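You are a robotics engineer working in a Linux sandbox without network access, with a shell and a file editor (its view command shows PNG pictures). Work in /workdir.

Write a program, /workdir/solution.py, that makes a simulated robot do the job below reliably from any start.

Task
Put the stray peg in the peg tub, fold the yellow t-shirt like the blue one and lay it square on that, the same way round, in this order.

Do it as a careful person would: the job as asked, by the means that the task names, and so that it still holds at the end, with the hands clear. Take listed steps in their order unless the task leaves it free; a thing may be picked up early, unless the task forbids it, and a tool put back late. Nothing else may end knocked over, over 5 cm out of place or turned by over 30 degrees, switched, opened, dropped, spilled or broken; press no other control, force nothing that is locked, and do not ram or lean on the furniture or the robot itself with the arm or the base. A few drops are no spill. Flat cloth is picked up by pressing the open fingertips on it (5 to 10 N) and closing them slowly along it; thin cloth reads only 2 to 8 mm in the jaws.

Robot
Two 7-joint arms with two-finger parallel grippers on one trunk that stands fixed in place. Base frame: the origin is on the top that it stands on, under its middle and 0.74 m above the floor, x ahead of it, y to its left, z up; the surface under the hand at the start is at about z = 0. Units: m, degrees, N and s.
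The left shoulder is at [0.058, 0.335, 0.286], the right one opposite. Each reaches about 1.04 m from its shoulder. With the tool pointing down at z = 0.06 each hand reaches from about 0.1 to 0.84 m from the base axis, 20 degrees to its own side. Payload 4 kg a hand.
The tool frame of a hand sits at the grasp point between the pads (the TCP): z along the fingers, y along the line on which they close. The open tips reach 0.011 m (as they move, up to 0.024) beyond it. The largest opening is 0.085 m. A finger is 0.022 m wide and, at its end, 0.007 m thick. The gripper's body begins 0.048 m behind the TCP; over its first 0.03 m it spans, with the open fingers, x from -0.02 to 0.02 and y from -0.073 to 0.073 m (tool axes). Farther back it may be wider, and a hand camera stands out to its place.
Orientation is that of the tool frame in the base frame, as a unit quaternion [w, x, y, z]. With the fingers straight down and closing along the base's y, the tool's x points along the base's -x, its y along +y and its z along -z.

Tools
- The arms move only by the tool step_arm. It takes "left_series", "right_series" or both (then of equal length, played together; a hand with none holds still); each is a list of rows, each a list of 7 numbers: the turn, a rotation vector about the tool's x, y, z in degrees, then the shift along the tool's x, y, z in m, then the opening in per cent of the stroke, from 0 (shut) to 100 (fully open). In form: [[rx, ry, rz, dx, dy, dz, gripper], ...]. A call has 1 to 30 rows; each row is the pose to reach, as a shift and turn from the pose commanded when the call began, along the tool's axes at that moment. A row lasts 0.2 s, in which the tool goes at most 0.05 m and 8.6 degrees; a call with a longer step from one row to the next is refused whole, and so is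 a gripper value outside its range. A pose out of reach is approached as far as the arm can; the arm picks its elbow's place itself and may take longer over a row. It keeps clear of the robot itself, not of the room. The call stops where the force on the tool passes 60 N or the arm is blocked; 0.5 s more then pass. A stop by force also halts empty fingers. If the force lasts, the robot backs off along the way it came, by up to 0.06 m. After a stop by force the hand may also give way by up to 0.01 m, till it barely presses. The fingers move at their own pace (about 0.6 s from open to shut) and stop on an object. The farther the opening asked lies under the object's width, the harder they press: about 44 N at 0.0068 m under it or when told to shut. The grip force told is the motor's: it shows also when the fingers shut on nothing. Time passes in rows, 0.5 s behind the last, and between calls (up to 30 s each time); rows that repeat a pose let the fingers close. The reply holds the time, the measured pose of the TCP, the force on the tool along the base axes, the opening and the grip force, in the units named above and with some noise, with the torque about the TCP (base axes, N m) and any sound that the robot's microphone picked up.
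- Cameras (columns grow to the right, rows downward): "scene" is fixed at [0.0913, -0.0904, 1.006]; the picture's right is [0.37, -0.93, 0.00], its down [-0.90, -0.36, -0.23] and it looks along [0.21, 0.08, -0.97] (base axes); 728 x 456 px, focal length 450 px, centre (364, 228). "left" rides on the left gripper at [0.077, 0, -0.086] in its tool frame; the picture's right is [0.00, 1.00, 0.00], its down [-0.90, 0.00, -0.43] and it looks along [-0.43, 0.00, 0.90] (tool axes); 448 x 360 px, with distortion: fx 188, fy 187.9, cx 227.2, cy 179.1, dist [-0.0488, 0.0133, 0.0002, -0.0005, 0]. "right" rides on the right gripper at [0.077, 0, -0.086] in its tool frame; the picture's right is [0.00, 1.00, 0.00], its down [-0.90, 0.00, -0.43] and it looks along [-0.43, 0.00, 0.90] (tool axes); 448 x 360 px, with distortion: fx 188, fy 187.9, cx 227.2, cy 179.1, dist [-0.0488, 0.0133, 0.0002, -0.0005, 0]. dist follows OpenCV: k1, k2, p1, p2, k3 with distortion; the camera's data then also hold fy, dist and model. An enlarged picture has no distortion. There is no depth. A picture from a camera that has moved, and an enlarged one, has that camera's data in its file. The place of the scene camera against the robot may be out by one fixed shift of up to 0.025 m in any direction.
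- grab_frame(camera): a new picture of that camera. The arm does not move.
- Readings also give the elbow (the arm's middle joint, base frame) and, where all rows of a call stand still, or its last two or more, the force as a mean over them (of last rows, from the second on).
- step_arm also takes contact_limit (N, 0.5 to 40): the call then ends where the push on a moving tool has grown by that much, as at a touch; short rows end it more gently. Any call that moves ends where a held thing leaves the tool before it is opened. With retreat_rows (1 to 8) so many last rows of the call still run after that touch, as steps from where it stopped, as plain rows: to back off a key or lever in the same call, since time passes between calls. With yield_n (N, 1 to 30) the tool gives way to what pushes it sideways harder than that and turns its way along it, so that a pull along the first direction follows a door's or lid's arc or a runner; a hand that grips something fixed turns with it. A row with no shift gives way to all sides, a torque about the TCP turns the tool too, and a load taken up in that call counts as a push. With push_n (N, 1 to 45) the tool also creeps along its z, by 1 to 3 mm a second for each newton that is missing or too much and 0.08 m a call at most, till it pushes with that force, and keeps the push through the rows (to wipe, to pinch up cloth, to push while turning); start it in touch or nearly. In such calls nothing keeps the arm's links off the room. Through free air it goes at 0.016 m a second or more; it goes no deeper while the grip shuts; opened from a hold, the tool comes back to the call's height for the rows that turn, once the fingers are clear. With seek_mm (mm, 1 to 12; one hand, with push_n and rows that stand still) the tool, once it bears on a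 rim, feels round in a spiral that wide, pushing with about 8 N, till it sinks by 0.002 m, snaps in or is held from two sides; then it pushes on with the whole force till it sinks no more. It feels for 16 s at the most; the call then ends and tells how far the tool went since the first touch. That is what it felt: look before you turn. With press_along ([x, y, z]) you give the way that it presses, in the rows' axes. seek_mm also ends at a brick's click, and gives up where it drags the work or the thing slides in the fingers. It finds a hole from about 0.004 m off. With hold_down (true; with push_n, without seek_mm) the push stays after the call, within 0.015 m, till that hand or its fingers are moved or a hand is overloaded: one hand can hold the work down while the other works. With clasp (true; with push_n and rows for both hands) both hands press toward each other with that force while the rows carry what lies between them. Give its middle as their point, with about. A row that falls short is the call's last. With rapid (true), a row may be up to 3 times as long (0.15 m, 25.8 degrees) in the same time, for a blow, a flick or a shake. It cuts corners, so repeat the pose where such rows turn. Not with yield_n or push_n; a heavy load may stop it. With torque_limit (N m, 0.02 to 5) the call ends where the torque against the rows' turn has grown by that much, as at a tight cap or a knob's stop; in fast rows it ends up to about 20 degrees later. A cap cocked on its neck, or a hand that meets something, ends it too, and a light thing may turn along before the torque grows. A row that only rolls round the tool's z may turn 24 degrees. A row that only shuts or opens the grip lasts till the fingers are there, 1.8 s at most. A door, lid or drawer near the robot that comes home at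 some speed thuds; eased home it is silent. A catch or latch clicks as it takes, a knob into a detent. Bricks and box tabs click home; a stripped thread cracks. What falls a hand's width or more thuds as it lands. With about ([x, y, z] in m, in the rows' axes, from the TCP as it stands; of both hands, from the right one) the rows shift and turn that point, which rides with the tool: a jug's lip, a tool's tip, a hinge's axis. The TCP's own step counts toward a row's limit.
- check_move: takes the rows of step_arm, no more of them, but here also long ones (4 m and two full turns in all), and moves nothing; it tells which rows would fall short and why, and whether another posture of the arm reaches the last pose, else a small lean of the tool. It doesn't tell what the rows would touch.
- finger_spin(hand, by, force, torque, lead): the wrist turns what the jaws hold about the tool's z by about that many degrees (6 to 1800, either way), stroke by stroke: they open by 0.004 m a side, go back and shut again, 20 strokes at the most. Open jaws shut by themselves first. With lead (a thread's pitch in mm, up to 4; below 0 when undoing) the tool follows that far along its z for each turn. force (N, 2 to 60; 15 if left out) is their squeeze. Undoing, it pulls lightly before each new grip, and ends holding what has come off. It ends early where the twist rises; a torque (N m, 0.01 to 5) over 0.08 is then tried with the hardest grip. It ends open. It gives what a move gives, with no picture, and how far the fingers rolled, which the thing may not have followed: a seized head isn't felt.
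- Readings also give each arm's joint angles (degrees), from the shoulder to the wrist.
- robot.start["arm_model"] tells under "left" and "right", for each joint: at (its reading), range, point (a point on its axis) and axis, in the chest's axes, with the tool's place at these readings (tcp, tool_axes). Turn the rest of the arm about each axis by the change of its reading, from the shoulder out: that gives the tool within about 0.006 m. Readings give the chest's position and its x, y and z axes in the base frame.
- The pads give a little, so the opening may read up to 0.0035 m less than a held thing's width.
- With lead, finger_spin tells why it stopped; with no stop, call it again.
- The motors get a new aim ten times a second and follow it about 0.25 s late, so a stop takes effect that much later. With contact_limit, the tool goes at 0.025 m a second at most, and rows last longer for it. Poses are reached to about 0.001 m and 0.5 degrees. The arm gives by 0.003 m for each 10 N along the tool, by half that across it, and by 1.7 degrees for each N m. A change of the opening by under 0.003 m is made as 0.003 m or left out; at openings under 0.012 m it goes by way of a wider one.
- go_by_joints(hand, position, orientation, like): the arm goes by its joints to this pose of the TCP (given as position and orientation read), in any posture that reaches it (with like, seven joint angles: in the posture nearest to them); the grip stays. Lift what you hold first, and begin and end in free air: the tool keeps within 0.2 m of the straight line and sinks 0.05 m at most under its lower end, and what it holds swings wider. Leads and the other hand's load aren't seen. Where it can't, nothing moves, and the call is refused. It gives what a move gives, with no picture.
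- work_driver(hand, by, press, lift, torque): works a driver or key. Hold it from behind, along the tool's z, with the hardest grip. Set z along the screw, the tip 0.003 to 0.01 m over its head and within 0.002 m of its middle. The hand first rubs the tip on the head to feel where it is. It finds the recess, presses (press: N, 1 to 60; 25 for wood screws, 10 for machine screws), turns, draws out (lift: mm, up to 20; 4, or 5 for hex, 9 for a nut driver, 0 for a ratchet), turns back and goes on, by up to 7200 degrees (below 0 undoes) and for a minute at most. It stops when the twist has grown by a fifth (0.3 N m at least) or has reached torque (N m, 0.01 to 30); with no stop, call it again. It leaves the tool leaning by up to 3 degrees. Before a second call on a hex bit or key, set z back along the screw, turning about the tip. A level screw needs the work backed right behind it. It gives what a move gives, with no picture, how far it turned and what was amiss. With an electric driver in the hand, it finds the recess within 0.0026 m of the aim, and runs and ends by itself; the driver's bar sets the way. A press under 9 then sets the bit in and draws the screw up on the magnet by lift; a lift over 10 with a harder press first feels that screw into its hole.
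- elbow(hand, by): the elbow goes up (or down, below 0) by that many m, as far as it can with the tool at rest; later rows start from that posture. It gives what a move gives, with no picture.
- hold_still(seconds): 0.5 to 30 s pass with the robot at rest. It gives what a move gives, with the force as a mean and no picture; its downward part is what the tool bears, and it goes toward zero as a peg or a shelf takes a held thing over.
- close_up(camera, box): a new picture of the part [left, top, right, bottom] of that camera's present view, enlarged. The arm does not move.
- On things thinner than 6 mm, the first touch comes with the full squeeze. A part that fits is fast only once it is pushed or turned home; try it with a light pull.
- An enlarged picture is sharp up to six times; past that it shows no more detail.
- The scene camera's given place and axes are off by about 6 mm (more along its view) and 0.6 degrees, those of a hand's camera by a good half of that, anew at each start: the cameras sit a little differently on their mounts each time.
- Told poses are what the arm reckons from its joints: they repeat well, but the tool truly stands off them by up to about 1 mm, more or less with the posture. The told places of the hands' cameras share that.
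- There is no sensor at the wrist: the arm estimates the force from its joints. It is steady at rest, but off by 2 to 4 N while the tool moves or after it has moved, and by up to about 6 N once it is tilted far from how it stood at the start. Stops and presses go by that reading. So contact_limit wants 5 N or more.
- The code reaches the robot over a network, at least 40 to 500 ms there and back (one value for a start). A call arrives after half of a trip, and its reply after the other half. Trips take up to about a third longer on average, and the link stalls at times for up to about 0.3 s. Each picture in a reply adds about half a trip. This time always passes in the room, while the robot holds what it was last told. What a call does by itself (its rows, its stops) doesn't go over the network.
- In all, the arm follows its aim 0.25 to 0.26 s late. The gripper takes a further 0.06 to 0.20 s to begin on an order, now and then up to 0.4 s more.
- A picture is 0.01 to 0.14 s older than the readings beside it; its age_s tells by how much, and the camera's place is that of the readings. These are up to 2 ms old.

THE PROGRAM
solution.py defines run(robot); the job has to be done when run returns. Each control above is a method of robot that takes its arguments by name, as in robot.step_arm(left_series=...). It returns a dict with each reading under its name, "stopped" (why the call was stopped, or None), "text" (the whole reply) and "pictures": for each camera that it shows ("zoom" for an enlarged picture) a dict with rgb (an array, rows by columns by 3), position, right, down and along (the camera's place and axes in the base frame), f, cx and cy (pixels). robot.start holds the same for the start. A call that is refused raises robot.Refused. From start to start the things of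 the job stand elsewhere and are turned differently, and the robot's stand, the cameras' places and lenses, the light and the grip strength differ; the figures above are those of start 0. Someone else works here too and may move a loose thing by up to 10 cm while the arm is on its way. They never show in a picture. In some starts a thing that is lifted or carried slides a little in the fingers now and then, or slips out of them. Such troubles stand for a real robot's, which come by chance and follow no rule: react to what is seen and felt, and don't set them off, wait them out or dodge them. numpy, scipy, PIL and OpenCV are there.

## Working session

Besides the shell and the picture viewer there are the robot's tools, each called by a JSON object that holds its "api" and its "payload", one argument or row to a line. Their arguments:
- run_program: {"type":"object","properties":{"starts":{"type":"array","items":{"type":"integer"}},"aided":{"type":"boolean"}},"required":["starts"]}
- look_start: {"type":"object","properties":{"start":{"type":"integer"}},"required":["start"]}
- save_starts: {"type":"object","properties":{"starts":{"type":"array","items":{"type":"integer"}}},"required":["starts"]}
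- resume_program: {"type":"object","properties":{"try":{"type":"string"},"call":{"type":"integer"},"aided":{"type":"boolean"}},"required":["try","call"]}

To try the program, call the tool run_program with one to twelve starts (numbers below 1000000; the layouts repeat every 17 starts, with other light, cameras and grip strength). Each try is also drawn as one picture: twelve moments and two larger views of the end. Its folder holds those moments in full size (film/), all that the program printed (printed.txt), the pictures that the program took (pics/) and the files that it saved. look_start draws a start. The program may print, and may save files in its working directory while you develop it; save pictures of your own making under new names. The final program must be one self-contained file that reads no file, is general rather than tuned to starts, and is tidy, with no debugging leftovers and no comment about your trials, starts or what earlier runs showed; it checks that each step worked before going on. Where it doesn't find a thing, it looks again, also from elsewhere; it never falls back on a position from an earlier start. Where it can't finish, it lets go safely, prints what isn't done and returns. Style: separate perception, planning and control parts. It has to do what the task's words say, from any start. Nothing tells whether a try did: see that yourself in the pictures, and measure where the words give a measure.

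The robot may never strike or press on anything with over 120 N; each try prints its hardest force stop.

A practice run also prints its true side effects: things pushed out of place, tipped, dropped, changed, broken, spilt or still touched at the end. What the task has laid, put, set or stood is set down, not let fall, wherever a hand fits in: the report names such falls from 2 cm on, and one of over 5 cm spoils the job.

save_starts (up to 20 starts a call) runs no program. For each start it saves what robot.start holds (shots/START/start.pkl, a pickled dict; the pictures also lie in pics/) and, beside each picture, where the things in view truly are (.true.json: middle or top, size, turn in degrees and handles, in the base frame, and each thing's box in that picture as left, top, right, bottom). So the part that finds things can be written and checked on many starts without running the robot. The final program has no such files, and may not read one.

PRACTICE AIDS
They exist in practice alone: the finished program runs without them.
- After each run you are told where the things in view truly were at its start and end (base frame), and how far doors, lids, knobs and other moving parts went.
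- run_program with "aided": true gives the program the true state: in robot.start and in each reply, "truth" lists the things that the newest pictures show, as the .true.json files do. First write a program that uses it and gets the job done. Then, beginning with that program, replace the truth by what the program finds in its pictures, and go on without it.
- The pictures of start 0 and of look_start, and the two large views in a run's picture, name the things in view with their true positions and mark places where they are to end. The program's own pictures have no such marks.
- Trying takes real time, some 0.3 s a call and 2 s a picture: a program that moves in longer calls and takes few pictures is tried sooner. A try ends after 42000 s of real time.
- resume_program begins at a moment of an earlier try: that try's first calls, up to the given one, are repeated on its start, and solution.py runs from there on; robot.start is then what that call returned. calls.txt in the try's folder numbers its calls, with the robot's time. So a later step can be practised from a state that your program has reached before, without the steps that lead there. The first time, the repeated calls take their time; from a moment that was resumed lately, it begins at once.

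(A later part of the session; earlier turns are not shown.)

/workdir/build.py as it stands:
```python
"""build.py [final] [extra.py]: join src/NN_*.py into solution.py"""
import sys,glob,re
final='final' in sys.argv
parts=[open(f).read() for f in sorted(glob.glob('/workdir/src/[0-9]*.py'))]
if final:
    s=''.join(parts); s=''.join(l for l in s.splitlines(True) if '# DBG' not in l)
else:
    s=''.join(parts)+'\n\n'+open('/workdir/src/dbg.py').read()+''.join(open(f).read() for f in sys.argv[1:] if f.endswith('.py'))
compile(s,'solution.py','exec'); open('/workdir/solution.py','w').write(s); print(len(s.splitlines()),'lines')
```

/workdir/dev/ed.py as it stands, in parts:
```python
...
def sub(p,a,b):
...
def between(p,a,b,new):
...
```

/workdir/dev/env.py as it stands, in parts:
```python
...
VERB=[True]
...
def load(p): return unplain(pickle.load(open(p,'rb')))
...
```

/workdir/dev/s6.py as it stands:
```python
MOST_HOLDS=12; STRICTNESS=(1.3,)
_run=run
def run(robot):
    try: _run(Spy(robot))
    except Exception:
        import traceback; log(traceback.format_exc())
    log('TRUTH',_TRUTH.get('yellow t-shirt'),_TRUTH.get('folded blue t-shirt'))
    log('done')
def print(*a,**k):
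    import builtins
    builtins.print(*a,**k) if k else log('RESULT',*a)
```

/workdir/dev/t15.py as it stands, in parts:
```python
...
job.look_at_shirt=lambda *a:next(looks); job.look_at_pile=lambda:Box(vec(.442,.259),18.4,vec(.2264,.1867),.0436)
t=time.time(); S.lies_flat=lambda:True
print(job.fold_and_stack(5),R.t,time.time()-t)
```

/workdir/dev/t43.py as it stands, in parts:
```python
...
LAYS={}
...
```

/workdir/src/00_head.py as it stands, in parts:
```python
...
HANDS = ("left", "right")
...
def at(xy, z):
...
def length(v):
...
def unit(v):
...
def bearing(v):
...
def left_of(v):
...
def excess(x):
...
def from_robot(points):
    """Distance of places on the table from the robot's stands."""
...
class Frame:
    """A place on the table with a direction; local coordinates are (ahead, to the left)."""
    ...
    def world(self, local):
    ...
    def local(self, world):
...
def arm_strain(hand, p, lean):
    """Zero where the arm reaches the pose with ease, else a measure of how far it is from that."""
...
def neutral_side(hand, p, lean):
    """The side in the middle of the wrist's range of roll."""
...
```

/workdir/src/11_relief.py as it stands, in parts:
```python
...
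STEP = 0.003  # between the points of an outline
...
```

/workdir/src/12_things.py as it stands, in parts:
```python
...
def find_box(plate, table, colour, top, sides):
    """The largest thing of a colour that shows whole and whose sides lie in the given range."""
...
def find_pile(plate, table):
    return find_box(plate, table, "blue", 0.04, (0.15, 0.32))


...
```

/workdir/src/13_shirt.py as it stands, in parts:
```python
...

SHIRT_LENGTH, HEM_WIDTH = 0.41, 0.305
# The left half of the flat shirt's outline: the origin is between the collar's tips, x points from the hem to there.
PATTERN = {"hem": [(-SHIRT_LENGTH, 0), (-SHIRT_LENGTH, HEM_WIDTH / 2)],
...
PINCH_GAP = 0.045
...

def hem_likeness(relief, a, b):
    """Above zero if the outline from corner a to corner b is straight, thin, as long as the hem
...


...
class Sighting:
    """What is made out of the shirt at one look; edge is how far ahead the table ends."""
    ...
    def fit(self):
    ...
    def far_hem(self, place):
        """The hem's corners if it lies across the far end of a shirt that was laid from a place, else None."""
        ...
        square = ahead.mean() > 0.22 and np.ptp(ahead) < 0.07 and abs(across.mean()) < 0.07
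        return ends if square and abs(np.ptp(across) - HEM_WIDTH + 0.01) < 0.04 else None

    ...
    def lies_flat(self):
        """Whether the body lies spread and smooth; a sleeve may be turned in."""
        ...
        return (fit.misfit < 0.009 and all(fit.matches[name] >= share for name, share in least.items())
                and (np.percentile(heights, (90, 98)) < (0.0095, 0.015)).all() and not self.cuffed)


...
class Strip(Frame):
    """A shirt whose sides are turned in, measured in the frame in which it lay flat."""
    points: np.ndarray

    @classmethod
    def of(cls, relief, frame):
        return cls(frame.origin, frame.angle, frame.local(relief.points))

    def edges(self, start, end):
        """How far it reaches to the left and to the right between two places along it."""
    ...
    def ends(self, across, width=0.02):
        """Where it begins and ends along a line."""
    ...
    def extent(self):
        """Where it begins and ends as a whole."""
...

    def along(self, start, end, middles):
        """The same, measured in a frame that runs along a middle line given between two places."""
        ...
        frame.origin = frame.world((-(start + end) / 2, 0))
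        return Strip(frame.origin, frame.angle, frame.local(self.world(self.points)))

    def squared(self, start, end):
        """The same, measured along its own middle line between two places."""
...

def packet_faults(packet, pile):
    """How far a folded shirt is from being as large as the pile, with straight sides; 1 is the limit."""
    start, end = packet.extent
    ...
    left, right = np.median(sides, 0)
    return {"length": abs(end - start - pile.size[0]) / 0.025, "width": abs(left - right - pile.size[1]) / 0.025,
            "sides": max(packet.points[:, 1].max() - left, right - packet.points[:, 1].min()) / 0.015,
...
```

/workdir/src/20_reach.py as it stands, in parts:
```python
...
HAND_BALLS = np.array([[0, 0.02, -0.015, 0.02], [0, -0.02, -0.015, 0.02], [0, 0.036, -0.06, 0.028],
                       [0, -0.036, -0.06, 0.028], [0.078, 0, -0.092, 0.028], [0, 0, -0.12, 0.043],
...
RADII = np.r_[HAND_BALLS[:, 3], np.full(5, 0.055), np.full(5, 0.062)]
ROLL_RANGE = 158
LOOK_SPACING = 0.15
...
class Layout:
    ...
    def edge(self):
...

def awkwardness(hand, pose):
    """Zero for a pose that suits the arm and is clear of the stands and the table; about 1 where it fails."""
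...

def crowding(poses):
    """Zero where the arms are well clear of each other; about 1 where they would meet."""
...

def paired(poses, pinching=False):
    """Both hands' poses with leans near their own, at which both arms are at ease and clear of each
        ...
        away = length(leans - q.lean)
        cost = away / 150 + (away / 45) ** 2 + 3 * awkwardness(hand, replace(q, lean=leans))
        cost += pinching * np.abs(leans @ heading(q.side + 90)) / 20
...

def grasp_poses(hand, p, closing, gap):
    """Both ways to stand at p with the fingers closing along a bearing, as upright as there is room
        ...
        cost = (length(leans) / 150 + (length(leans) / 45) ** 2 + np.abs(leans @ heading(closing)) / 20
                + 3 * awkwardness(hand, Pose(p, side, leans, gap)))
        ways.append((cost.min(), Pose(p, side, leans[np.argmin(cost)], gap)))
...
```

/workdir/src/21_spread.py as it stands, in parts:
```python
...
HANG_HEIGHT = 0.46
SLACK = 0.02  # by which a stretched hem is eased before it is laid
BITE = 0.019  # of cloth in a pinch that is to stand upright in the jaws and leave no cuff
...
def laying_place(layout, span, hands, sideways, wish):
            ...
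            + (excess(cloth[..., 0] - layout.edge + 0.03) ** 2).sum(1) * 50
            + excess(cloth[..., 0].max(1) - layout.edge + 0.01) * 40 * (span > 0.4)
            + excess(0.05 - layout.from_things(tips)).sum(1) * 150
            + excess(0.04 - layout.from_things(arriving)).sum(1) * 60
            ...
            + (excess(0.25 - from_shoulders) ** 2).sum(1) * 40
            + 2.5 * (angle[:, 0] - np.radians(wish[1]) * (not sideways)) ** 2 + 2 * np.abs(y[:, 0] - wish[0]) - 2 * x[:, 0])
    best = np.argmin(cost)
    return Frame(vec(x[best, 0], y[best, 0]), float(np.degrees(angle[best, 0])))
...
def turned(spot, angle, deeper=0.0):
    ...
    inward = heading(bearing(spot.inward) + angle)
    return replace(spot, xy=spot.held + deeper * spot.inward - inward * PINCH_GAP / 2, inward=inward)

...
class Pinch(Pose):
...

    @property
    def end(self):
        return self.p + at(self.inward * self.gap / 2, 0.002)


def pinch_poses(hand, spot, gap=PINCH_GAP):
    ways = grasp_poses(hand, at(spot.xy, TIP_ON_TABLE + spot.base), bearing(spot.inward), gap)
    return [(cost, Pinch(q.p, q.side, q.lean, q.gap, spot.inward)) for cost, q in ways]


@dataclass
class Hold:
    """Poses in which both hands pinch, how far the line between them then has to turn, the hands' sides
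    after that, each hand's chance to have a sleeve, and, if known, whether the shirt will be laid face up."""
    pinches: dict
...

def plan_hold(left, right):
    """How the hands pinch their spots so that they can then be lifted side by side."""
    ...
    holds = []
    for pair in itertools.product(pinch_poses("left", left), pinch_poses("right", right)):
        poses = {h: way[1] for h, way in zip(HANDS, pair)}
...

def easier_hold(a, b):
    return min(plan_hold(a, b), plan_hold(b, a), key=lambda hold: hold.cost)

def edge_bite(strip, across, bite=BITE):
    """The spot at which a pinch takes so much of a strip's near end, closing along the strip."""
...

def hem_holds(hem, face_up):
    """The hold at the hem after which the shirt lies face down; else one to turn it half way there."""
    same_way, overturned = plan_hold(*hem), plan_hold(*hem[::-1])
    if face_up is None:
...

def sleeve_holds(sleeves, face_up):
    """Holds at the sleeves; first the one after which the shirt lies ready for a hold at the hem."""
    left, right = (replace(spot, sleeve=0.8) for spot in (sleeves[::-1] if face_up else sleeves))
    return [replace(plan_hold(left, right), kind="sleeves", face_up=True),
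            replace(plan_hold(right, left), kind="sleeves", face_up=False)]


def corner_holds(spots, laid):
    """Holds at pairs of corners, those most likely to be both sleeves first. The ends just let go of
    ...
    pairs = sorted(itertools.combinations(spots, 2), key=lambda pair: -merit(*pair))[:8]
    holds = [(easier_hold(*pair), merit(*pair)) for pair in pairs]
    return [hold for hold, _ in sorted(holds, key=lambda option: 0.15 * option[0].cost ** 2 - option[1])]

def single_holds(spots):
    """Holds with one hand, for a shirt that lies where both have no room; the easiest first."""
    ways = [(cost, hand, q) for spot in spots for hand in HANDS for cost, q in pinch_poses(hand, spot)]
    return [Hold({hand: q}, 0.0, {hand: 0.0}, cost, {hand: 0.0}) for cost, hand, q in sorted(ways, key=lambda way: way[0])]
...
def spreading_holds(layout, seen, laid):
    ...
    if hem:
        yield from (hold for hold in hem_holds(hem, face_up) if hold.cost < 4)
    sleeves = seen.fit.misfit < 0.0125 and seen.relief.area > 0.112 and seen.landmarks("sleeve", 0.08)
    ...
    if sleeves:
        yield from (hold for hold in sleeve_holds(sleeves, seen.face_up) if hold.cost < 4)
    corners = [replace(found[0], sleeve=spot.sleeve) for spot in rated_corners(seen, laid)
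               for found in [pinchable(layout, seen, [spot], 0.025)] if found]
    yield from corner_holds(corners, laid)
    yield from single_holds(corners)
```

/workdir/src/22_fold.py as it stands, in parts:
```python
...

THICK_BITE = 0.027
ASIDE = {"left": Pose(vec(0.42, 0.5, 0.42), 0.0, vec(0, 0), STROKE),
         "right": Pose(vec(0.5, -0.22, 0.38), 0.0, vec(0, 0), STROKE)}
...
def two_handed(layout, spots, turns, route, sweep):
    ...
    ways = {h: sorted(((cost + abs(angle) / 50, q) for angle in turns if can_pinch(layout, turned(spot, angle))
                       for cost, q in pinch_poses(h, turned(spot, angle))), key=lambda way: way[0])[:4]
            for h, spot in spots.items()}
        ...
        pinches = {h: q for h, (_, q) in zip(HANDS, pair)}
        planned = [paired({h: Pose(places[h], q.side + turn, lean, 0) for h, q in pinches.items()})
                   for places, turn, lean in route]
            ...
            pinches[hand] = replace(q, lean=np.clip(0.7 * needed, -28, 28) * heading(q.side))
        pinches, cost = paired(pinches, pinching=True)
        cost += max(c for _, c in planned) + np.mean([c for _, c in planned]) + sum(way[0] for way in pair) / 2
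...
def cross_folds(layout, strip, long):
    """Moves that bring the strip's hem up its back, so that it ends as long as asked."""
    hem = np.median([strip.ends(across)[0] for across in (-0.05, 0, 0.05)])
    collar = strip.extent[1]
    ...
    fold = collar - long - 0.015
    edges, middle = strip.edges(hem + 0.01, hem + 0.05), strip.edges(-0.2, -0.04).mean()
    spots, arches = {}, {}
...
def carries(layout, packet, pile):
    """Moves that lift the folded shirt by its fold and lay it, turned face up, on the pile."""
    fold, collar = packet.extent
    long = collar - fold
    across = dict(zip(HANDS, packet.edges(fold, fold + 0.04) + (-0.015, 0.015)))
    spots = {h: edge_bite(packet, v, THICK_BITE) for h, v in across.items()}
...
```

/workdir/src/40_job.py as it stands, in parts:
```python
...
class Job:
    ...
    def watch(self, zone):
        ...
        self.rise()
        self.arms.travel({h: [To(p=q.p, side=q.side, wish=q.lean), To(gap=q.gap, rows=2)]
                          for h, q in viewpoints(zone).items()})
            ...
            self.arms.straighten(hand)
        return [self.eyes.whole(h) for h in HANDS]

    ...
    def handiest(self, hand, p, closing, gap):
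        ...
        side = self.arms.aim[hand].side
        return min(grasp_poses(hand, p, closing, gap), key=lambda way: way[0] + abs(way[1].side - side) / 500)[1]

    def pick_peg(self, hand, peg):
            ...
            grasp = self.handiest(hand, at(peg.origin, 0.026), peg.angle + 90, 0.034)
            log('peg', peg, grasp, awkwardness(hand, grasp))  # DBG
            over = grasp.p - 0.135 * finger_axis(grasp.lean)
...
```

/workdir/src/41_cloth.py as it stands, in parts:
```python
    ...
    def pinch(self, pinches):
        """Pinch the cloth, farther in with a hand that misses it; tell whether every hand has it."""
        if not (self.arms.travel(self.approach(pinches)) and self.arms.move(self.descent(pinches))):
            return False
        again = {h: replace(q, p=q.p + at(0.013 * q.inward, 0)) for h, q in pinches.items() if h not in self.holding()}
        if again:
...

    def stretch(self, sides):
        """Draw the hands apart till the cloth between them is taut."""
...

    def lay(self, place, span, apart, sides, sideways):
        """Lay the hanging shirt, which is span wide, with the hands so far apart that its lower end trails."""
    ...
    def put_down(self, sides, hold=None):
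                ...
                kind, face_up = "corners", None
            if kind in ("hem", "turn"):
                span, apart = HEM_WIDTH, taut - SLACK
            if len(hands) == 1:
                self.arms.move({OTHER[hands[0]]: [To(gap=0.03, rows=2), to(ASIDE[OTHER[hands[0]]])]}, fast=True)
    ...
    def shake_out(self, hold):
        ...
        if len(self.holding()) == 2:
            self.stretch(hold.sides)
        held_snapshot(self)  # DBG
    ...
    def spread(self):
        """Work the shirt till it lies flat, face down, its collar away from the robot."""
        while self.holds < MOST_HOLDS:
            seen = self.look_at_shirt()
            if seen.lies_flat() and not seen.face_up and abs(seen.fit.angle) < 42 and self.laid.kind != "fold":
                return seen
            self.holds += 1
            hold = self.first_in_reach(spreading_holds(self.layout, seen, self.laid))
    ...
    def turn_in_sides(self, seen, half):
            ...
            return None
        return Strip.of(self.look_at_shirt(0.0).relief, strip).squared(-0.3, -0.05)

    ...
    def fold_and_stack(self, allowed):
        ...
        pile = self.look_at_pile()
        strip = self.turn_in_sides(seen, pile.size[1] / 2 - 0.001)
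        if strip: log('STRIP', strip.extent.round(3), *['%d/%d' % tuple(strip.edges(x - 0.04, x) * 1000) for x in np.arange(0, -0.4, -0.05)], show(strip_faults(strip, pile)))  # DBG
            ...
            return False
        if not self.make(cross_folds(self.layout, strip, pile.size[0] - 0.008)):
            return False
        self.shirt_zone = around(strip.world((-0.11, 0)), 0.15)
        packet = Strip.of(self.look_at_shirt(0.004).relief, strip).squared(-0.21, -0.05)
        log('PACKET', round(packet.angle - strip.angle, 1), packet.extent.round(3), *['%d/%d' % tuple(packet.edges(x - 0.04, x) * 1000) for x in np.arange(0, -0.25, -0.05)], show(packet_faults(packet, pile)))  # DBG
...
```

View /workdir/pics/a.png

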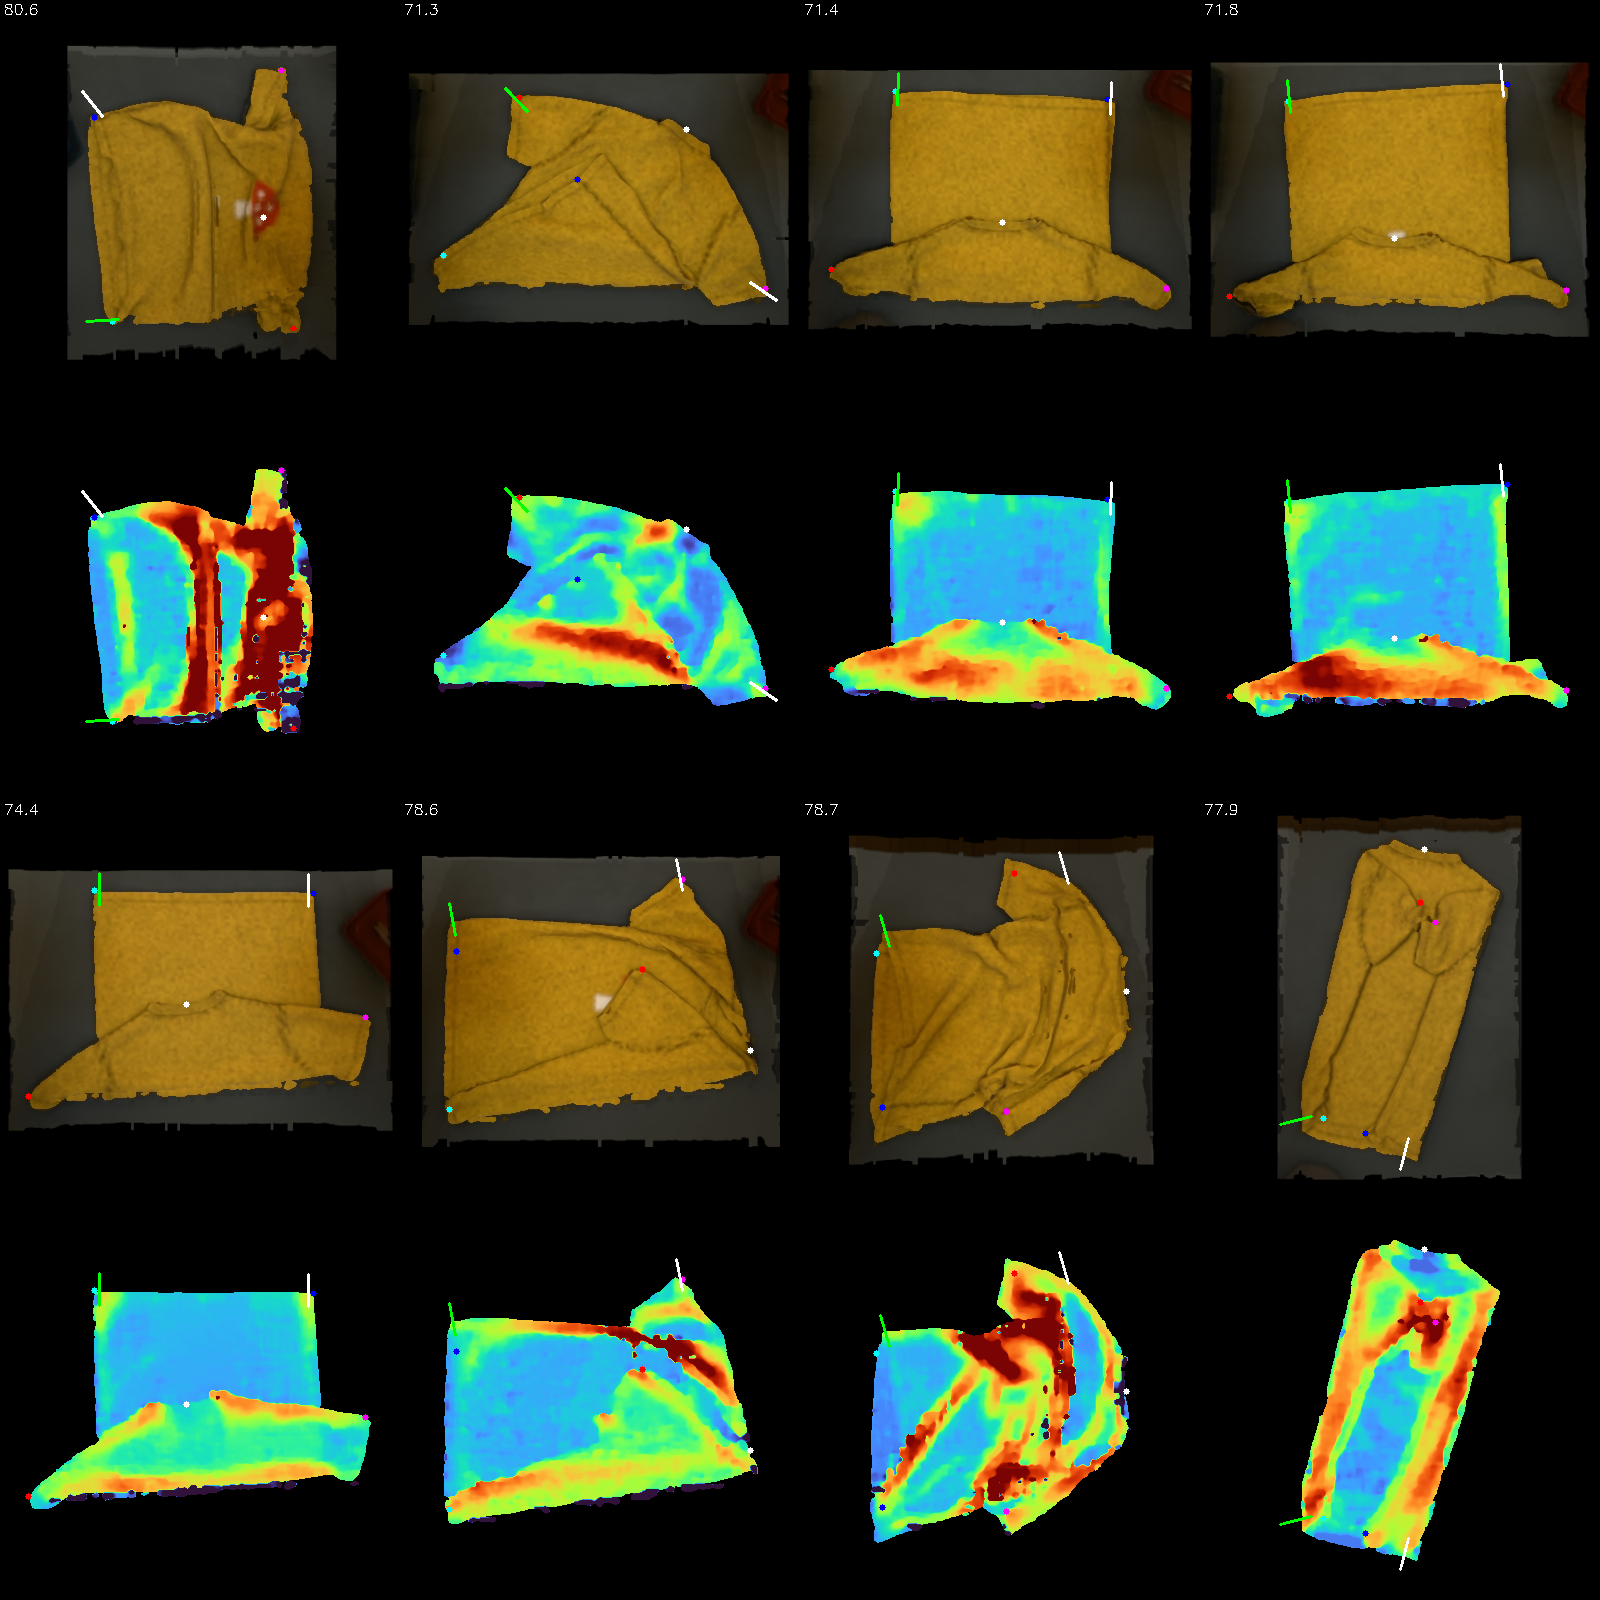

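```bash
cd /workdir/dev; cat > t44.py <<'E'
from env import *
VERB[0]=False
T=[];Fa=[]
for f in sorted(glob.glob('/workdir/runs/02[6-9]_*/look*.pkl')+glob.glob('/workdir/runs/04[3]_*/look*.pkl')):
    d=load(f); laid=d['laid']
    if not(laid.place and laid.span>.4): continue
    s=Sighting(d['relief'],d['layout'].edge); e=s.far_hem(laid.place); t=d['truth'].get('yellow t-shirt')
    if not e or not t: continue
    c=np.array(t['own_corners'])[1:3,:2]; err=max(length(c-x.xy).min() for x in e)
    o=np.roll(s.relief.outline,-e[1].index,0); last=(e[0].index-e[1].index)%len(o); ch=o[last]-o[0]; bow=(o[:last]-o[0])@left_of(unit(ch))
    (T if err<.045 else Fa).append('%s.%s e%.0f bow %.0f/%.0f'%(f.split('start')[1][:2],f[-6:-4],err*1000,bow.min()*1000,bow.max()*1000))
print(*T,sep=' | '); print(); print(*Fa,sep=' | ')
E
python3 t44.py; grep -hE 'g[0-9.]+ F' /workdir/runs/043_*/log.txt | grep -E ' 0.0(2[4-9]|3[01]?) ?\]' | grep -oE 'g[0-9.]+ ' | sort -t g -k2 -n | uniq -c | tr '\n' ' ' | tr -s ' '
```

```text
58.10 e304 bow -319/0 | 59.04 e297 bow -325/0 | 60.04 e313 bow -310/0 | 61.04 e301 bow -330/0 | 62.07 e285 bow -308/0 | 63.04 e293 bow -302/0 | 64.07 e297 bow -302/0 | 64.09 e290 bow -310/0 | 66.05 e304 bow -315/0 | 67.04 e304 bow -283/0 | 67.06 e302 bow -320/0 | 67.08 e301 bow -326/0 | 68.03 e262 bow -299/0 | 68.06 e291 bow -337/0 | 68.09 e307 bow -291/0 | 69.05 e306 bow -370/0 | 69.07 e295 bow -331/0 | 70.03 e299 bow -301/0 | 71.04 e302 bow -292/0 | 71.08 e300 bow -313/0 | 72.04 e288 bow -287/0 | 72.06 e305 bow -318/0 | 72.08 e293 bow -318/0 | 73.04 e297 bow -288/0 | 74.04 e299 bow -304/0 | 74.12 e307 bow -345/0 | 75.04 e293 bow -319/0 | 76.04 e307 bow -325/0 | 77.04 e303 bow -322/0 | 77.06 e311 bow -340/0 | 78.04 e296 bow -318/0 | 78.06 e257 bow -293/0 | 78.07 e77 bow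 -320/0 | 78.09 e283 bow -338/0 | 78.11 e297 bow -299/0 | 79.07 e292 bow -355/0 | 80.03 e311 bow -298/0 | 80.05 e306 bow -320/0 | 80.08 e304 bow -268/0 | 81.04 e277 bow -303/0
 3 g0.0 1 g0.4 2 g0.8 3 g1.5 12 g1.6 5 g1.7 2 g1.9 34 g2.0 2 g2.1 12 g2.3 56 g2.4 8 g2.5 8 g2.7 29 g2.8 18 g2.9 9 g3.1 36 g3.2 7 g3.5 43 g3.6 13 g3.9 18 g4.0 3 g4.1 7 g4.3 5 g4.4 9 g4.5 1 g4.7 13 g4.8 1 g5.1 9 g5.2 2 g5.6 1 g6.0 1 g6.1 3 g6.4 4 g6.8 4 g7.2 1 g7.3 1 g7.6 1 g8.8 12 g12.0 1 g12.2 2 g12.3 6 g12.4 2 g12.5 
```

```bash
cd /workdir/dev; sed -i 's/\[1:3,:2\]/[:2,:2]/; s/-e\[1\].index,0); last=(e\[0\].index-e\[1\].index)/-e[0].index,0); last=(e[1].index-e[0].index)/' t44.py; python3 t44.py
```

```text
58.10 e10 bow -6/0 | 59.04 e13 bow -3/0 | 60.04 e11 bow -12/0 | 61.04 e10 bow -8/0 | 62.07 e17 bow -30/0 | 63.04 e12 bow -4/0 | 64.07 e11 bow -8/0 | 64.09 e11 bow -6/0 | 66.05 e12 bow -9/0 | 67.04 e12 bow -2/0 | 67.06 e13 bow -2/0 | 67.08 e12 bow -4/0 | 68.06 e7 bow -5/0 | 68.09 e14 bow -4/0 | 69.05 e12 bow -3/0 | 69.07 e9 bow -3/2 | 70.03 e17 bow -5/0 | 71.04 e9 bow -7/0 | 71.08 e10 bow -6/0 | 72.04 e10 bow -2/3 | 72.06 e15 bow -5/0 | 72.08 e10 bow -7/4 | 73.04 e12 bow -14/0 | 74.04 e10 bow -1/1 | 74.12 e12 bow -9/0 | 75.04 e9 bow -5/10 | 76.04 e11 bow -3/1 | 77.04 e16 bow -7/0 | 77.06 e13 bow -2/1 | 78.04 e9 bow -6/0 | 78.09 e24 bow -13/0 | 78.11 e10 bow -11/0 | 79.07 e7 bow -1/4 | 80.03 e11 bow -7/0 | 80.05 e11 bow -2/0 | 80.08 e12 bow -2/0 | 81.04 e11 bow -10/4

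68.03 e163 bow -14/0 | 78.06 e328 bow -7/48 | 78.07 e286 bow -54/39
```

```bash
cd /workdir/dev; cat > /tmp/p.py <<'E'
from ed import *
# A: hands keep clear of the tub and the pile
f='20_reach.py'
sub(f,'''ROLL_RANGE = 158''','''SLIM_RADII = np.r_[0.008, 0.008, HAND_BALLS[2:, 3]]  # of the hand, where it stands beside a thing
THINGS_TOP = 0.042
ROLL_RANGE = 158''')
between(f,'def awkwardness','def crowding','''def awkwardness(layout, hand, pose):
    """Zero for a pose that suits the arm and is clear of the stands, the table and the things on it;
    about 1 where it fails."""
    centres = balls(hand, pose)[..., :-5, :]
    own = centres[..., :len(HAND_BALLS), :]
    rooms = (from_robot(centres[..., :2]) - RADII[:-5] + excess(centres[..., 2] - 0.36) - 0.013,
             centres[..., 2:, 2] - RADII[2:-5] - 0.015,
             np.hypot(excess(layout.from_things(own[..., :2])), excess(own[..., 2] - THINGS_TOP)) - SLIM_RADII)
    roll = np.abs(pose.side - neutral_side(hand, pose.p, pose.lean))
    return (arm_strain(hand, pose.p, pose.lean) / 4 + excess(0.008 - np.concatenate(rooms, -1).min(-1)) / 0.008
            + excess(roll - ROLL_RANGE + 12) / 12)


''')
sub(f,'def paired(poses, pinching','def paired(layout, poses, pinching')
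sub(f,'awkwardness(hand, replace','awkwardness(layout, hand, replace')
sub(f,'def grasp_poses(hand','def grasp_poses(layout, hand')
sub(f,'awkwardness(hand, Pose','awkwardness(layout, hand, Pose')
f='21_spread.py'
sub(f,'def pinch_poses(hand, spot, gap=PINCH_GAP):\n    ways = grasp_poses(hand, at(spot.xy, TIP_ON_TABLE + spot.base), bearing(spot.inward), gap)',
 'def pinch_poses(layout, hand, spot):\n    ways = grasp_poses(layout, hand, at(spot.xy, TIP_ON_TABLE + spot.base), bearing(spot.inward), PINCH_GAP)')
sub(f,'def plan_hold(left, right)','def plan_hold(layout, left, right)')
sub(f,'pinch_poses("left", left), pinch_poses("right", right)','pinch_poses(layout, "left", left), pinch_poses(layout, "right", right)')
between(f,'def easier_hold','def edge_bite','''def easier_hold(layout, a, b):
    return min(plan_hold(layout, a, b), plan_hold(layout, b, a), key=lambda hold: hold.cost)


''')
sub(f,'def hem_holds(hem, face_up)','def hem_holds(layout, hem, face_up)')
sub(f,'plan_hold(*hem), plan_hold(*hem[::-1])','plan_hold(layout, *hem), plan_hold(layout, *hem[::-1])')
sub(f,'def sleeve_holds(sleeves','def sleeve_holds(layout, sleeves')
sub(f,'plan_hold(left, right), kind','plan_hold(layout, left, right), kind')
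sub(f,'plan_hold(right, left), kind','plan_hold(layout, right, left), kind')
sub(f,'def corner_holds(spots','def corner_holds(layout, spots')
sub(f,'easier_hold(*pair)','easier_hold(layout, *pair)')
sub(f,'def single_holds(spots','def single_holds(layout, spots')
sub(f,'in pinch_poses(hand, spot)]','in pinch_poses(layout, hand, spot)]')
sub(f,'in hem_holds(hem','in hem_holds(layout, hem')
sub(f,'in sleeve_holds(sleeves','in sleeve_holds(layout, sleeves')
sub(f,'from corner_holds(corners','from corner_holds(layout, corners')
sub(f,'from single_holds(corners','from single_holds(layout, corners')
f='22_fold.py'
sub(f,'pinch_poses(h, turned','pinch_poses(layout, h, turned')
sub(f,'paired({h:','paired(layout, {h:')
sub(f,'paired(pinches','paired(layout, pinches')
f='40_job.py'
sub(f,'''        return min(grasp_poses(hand, p, closing, gap), key=lambda way: way[0] + abs(way[1].side - side) / 500)[1]''',
'''        ways = grasp_poses(self.layout, hand, p, closing, gap)
        return min(ways, key=lambda way: way[0] + abs(way[1].side - side) / 500)[1]''')
sub(f,'awkwardness(hand, grasp)','awkwardness(self.layout, hand, grasp)')
sub('12_things.py','''    return find_box(plate, table, "blue", 0.04, (0.15, 0.32))''','''    """The pile with its rounded edges, which show too dark to be blue; or None."""
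    face = find_box(plate, table, "blue", 0.04, (0.15, 0.32))
    return face and replace(face, size=face.size + 0.012)''')
# B: a hem is not stretched till it slips
f='21_spread.py'
sub(f,'SLACK = 0.02  # by which a stretched hem is eased before it is laid','HEM_TAUT = 0.332  # between the hands; a hem that is stretched farther slips out of them')
f='41_cloth.py'
between(f,'    def stretch','    def lay(','''    def stretch(self, hold):
        """Draw the hands apart till the cloth between them is taut."""
        widest = HEM_TAUT if hold.kind in ("hem", "turn") else 0.52
        self.arms.move(self.abreast(self.hanging_place(), 0, widest, HANG_HEIGHT, hold.sides, step=0.015), contact_limit=6)

''')
sub(f,'self.stretch(hold.sides)','self.stretch(hold)')
sub(f,'''            if kind in ("hem", "turn"):
                span, apart = HEM_WIDTH, taut - SLACK
''','''            if kind in ("hem", "turn"):
                span = HEM_WIDTH
''')
# weak pinches
sub(f,'''        """Pinch the cloth, farther in with a hand that misses it; tell whether every hand has it."""''','''        """Pinch the cloth, farther in with a hand that gets too little of it; tell whether every hand has it."""''')
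sub(f,'for h, q in pinches.items() if h not in self.holding()}','for h, q in pinches.items() if self.arms.gap(h) < 0.0018}')
sub('21_spread.py','''    return replace(spot, xy=spot.held + deeper * spot.inward - inward * PINCH_GAP / 2, inward=inward)''','''    return replace(spot, xy=spot.held + deeper * spot.inward + inward * (abs(angle) / 12000 - PINCH_GAP / 2), inward=inward)''')
# watch: try again with straightened arms
between('40_job.py','        self.arms.travel({h: [To(p=q.p, side=q.side, wish=q.lean), To(gap','        return [self.eyes.whole(h) for h in HANDS]','''        ways = {h: [To(p=q.p, side=q.side, wish=q.lean), To(gap=q.gap, rows=2)] for h, q in viewpoints(zone).items()}
        for _ in range(3):
            arrived = self.arms.travel(ways)
            for hand in HANDS:
                self.arms.straighten(hand)
            if arrived:
                break
''')
# far hem must be straight
f='13_shirt.py'
between(f,'def hem_likeness','    skew =','''def bow_between(relief, a, b):
    """How far each point of the outline from spot a to spot b lies inside the straight line between them."""
    outline = np.roll(relief.outline, -a.index, 0)
    part = outline[:(b.index - a.index) % len(outline) + 1] - outline[0]
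    return part @ left_of(unit(part[-1]))


def hem_likeness(relief, a, b):
    """Above zero if the outline from corner a to corner b is straight, thin, as long as the hem
    and square at both ends."""
    outline, bow = np.roll(relief.outline, -a.index, 0), bow_between(relief, a, b)
    last = len(bow) - 1
    chord = outline[last] - outline[0]
    if not (0.235 < length(chord) < 0.33 and last * STEP < 1.25 * length(chord)):
        return -1.0
    inward = left_of(unit(chord))
    sides = outline[-36] - outline[0], outline[(last + 36) % len(outline)] - outline[last]
''')
sub(f,'''        return ends if square and abs(np.ptp(across) - HEM_WIDTH + 0.01) < 0.04 else None''','''        straight = bow_between(self.relief, *ends).max() < 0.022
        return ends if square and straight and abs(np.ptp(across) - HEM_WIDTH + 0.01) < 0.04 else None''')
sub(f,''' < (0.0095, 0.015)).all() and not self.cuffed)''',''' < (0.0095, 0.015)).all())''')
# overhanging collar
sub(f,'''    points: np.ndarray

    @classmethod
    def of(cls, relief, frame):
        return cls(frame.origin, frame.angle, frame.local(relief.points))
''','''    points: np.ndarray
    hidden: float = -np.inf  # how far it reaches where it hangs over the table's edge

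    @classmethod
    def of(cls, relief, frame, hidden=-np.inf):
        return cls(frame.origin, frame.angle, frame.local(relief.points), hidden)
''')
sub(f,'''    def along(self, start''','''    @property
    def hem(self):
        return np.median([self.ends(across)[0] for across in (-0.05, 0, 0.05)])

    @property
    def collar(self):
        return max(self.extent[1], self.hidden)

    def with_overhang(self, edge):
        """The same, at the shirt's whole length if its collar hangs over the table's edge."""
        hangs = self.world(self.points)[:, 0].max() > edge + 0.004
        return replace(self, hidden=self.hem + LAID_LENGTH) if hangs else self

    def along(self, start''')
sub(f,'frame.local(self.world(self.points)))','frame.local(self.world(self.points)), self.hidden)')
sub(f,'SHIRT_LENGTH, HEM_WIDTH = 0.41, 0.305','SHIRT_LENGTH, HEM_WIDTH = 0.41, 0.305\nLAID_LENGTH = 0.435  # once it has hung from its hem')
sub(f,'{"length": abs(end - start - pile.size[0]) / 0.025, "width"','{"length": abs(packet.collar - start + growth - pile.size[0]) / 0.025,\n            "width"')
sub(f,'''def packet_faults(packet, pile):
    """How far a folded shirt is from being as large as the pile, with straight sides; 1 is the limit."""''','''def packet_faults(packet, pile, growth=0.0):
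    """How far a folded shirt is from being as large as the pile, with straight sides; 1 is the limit."""''')
f='22_fold.py'
between(f,'    hem = np.median([strip.ends','    edges, middle','''    hem, fold = strip.hem, strip.collar - long - 0.015
''')
sub(f,'''    fold, collar = packet.extent
    long = collar - fold
''','''    fold = packet.extent[0]
    long = packet.collar - fold + GROWTH / 2
''')
sub(f,'THICK_BITE = 0.027','THICK_BITE = 0.027\nGROWTH = 0.011  # of the folded shirt, in length and in width, as it is carried and laid')
f='41_cloth.py'
sub(f,'.relief, strip).squared(-0.3, -0.05)','.relief, strip).squared(-0.3, -0.05).with_overhang(self.layout.edge)')
sub(f,'pile.size[1] / 2 - 0.001','(pile.size[1] - GROWTH) / 2')
sub(f,'pile.size[0] - 0.008','pile.size[0] - GROWTH - 0.002')
sub(f,'.relief, strip).squared(-0.21, -0.05)','.relief, strip, strip.hidden).squared(-0.21, -0.05)')
sub(f,'packet_faults(packet, pile)','packet_faults(packet, pile, GROWTH)')
sub(f,'''        while self.holds < MOST_HOLDS:
            seen = self.look_at_shirt()
            if seen.lies_flat() and not seen.face_up and abs(seen.fit.angle) < 42 and self.laid.kind != "fold":
                return seen
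''','''        before = self.holds
        while self.holds < MOST_HOLDS:
            seen = self.look_at_shirt()
            ready = self.laid.kind == "hem" and not seen.face_up and abs(seen.fit.angle) < 42
            if seen.lies_flat() and ready and (self.holds - before > 8 or not seen.cuffed):
                return seen
''')
# laying place
f='21_spread.py'
sub(f,'''            + excess(cloth[..., 0].max(1) - layout.edge + 0.01) * 40 * (span > 0.4)
            + excess(0.05 - layout.from_things(tips)).sum(1) * 150''','''            + excess(cloth[..., 0].max(1) - layout.edge + (0.01 if span > 0.4 else -0.04)) * 40
            + excess(0.058 - layout.from_things(tips)).sum(1) * 150''')
sub(f,'+ 2 * np.abs(y[:, 0] - wish[0]) - 2 * x[:, 0])','+ 2 * np.abs(y[:, 0] - wish[0])\n            + 12 * excess(y[:, 0] - 0.16) - 2 * x[:, 0])')
E
PYTHONPATH=. python3 /tmp/p.py && cat > /tmp/q.py <<'E'
from t43 import *
import time
for k in sorted(LAYS):
    L=LAYS[k]; t=time.time(); P=laying_place(L,HEM_WIDTH,HANDS,False,WISHES[0]); F=Frame(P.world((.41,0)),P.angle)
    print(k,'edge %.2f'%L.edge,P.origin.round(2),round(P.angle),'over %.0f'%((F.world([(-.02,.095),(-.02,-.095)])[:,0].max()-L.edge)*1000),'%.1fs'%(time.time()-t))
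E
PYTHONPATH=. python3 /tmp/q.py
```

```text
Traceback (most recent call last):
  File "/tmp/q.py", line 1, in <module>
    from t43 import *
  File "/workdir/dev/t43.py", line 2, in <module>
    from env import *
  File "/workdir/dev/env.py", line 3, in <module>
    from viz import sheet
  File "/workdir/dev/viz.py", line 1, in <module>
    import cv2, numpy as np, pickle, json
ModuleNotFoundError: No module named 'cv2'
```

```bash
cd /workdir/dev; PYTHONPATH=.:$PYTHONPATH python3 /tmp/q.py
```

```text
0 edge 0.58 [0.2  0.07] 20 over 21 0.8s
1 edge 0.58 [0.21 0.09] 15 over 33 0.6s
2 edge 0.58 [0.21 0.06] 10 over 30 0.7s
3 edge 0.53 [0.16 0.04] 20 over 29 0.6s
4 edge 0.58 [0.2  0.08] 20 over 18 0.6s
5 edge 0.63 [0.21 0.05] 15 over -18 0.6s
6 edge 0.63 [0.22 0.08] 15 over -8 0.6s
7 edge 0.48 [0.11 0.05] 25 over 22 0.6s
8 edge 0.63 [0.27 0.07] 0 over 28 0.6s
9 edge 0.58 [0.2  0.02] 35 over -7 0.7s
10 edge 0.63 [0.23 0.07] 5 over 1 0.6s
11 edge 0.53 [0.19 0.15] 0 over 47 0.6s
12 edge 0.63 [0.11 0.01] -20 over -120 0.6s
13 edge 0.63 [0.2  0.02] 0 over -39 0.7s
14 edge 0.58 [0.2  0.08] 20 over 21 0.6s
15 edge 0.63 [ 0.22 -0.09] 5 over -12 0.6s
16 edge 0.58 [0.17 0.04] 15 over -7 0.6s
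```

```bash
cd /workdir/dev; sed -i 's/^t=time.time(); S.lies_flat=lambda:True/t=time.time(); S.lies_flat=lambda:True; job.spread_=job.spread; job.spread=lambda:(job.shake_out(job.first_in_reach(spreading_holds(job.layout,pre[0],job.laid))),job.shake_out(job.first_in_reach(spreading_holds(job.layout,S,Laid()))),[next(looks) for _ in range(9)])[-1][-1]/' t15.py; time python3 t15.py 2>&1 | cut -c1-220 | tail -22; cd ..; sed -i 's/MOST_HOLDS=12; STRICTNESS=(1.3,)/MOST_HOLDS=14; STRICTNESS=(1.0,1.0)/' dev/s6.py; python3 build.py dev/s6.py
```

```text
PLAN corners {'left': ([0.34, 0.088], 86, [0.0, 0.0]), 'right': ([0.513, -0.033], 40, [0.0, 0.0])} [0.4 0.8] -55 0.07
lay corners ['left', 'right'] 0.508 [ 0.17 -0.09] 10
PLAN sleeves {'left': ([0.508, 0.097], -44, [0.0, 0.0]), 'right': ([0.345, -0.268], -30, [-8.0, 4.0])} [0.8 0.8] 24 0.13
lay sleeves ['left', 'right'] 0.508 [ 0.17 -0.09] 10
PLAN move {'left': ([0.496, 0.102], -20, [0.0, -0.0]), 'right': ([0.188, 0.189], 160, [-12.0, 6.0])} [] 0 0.32
HALF wider 15 shift -9.0 -1.6 [ 0.097 -0.151]
PLAN move {'left': ([0.091, -0.114], -22, [-0.0, 0.0]), 'right': ([0.35, -0.272], -22, [-6.0, 0.0])} [] 0 0.28
  in turn [-0.081, -0.09, 0.018]
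STRIP [-0.427  0.005] 94/-93 94/-93 94/-93 94/-93 93/-94 93/-94 93/-95 92/-95 wid=0.0 sid=0.1 hem=0.0
PLAN move {'left': ([0.151, 0.113], 69, [-18.0, 0.0]), 'right': ([0.117, -0.016], 9, [-12.0, 0.0])} [] 0 2.12
  in turn [0.004, 0.03, -0.055]
PACKET 0.3 [-0.22   0.005] 94/-93 93/-93 94/-93 93/-94 93/-94 len=0.4 wid=0.0 sid=0.0 squ=0.0
PLAN move {'left': ([0.341, 0.048], 69, [-6.0, -12.0]), 'right': ([0.285, -0.1], 69, [0.0, -6.0])} [] 0 1.33
True 72.10000000000001 37.12653350830078
2194 lines
real	0m38.183s
user	0m33.711s
sys	0m3.399s
```

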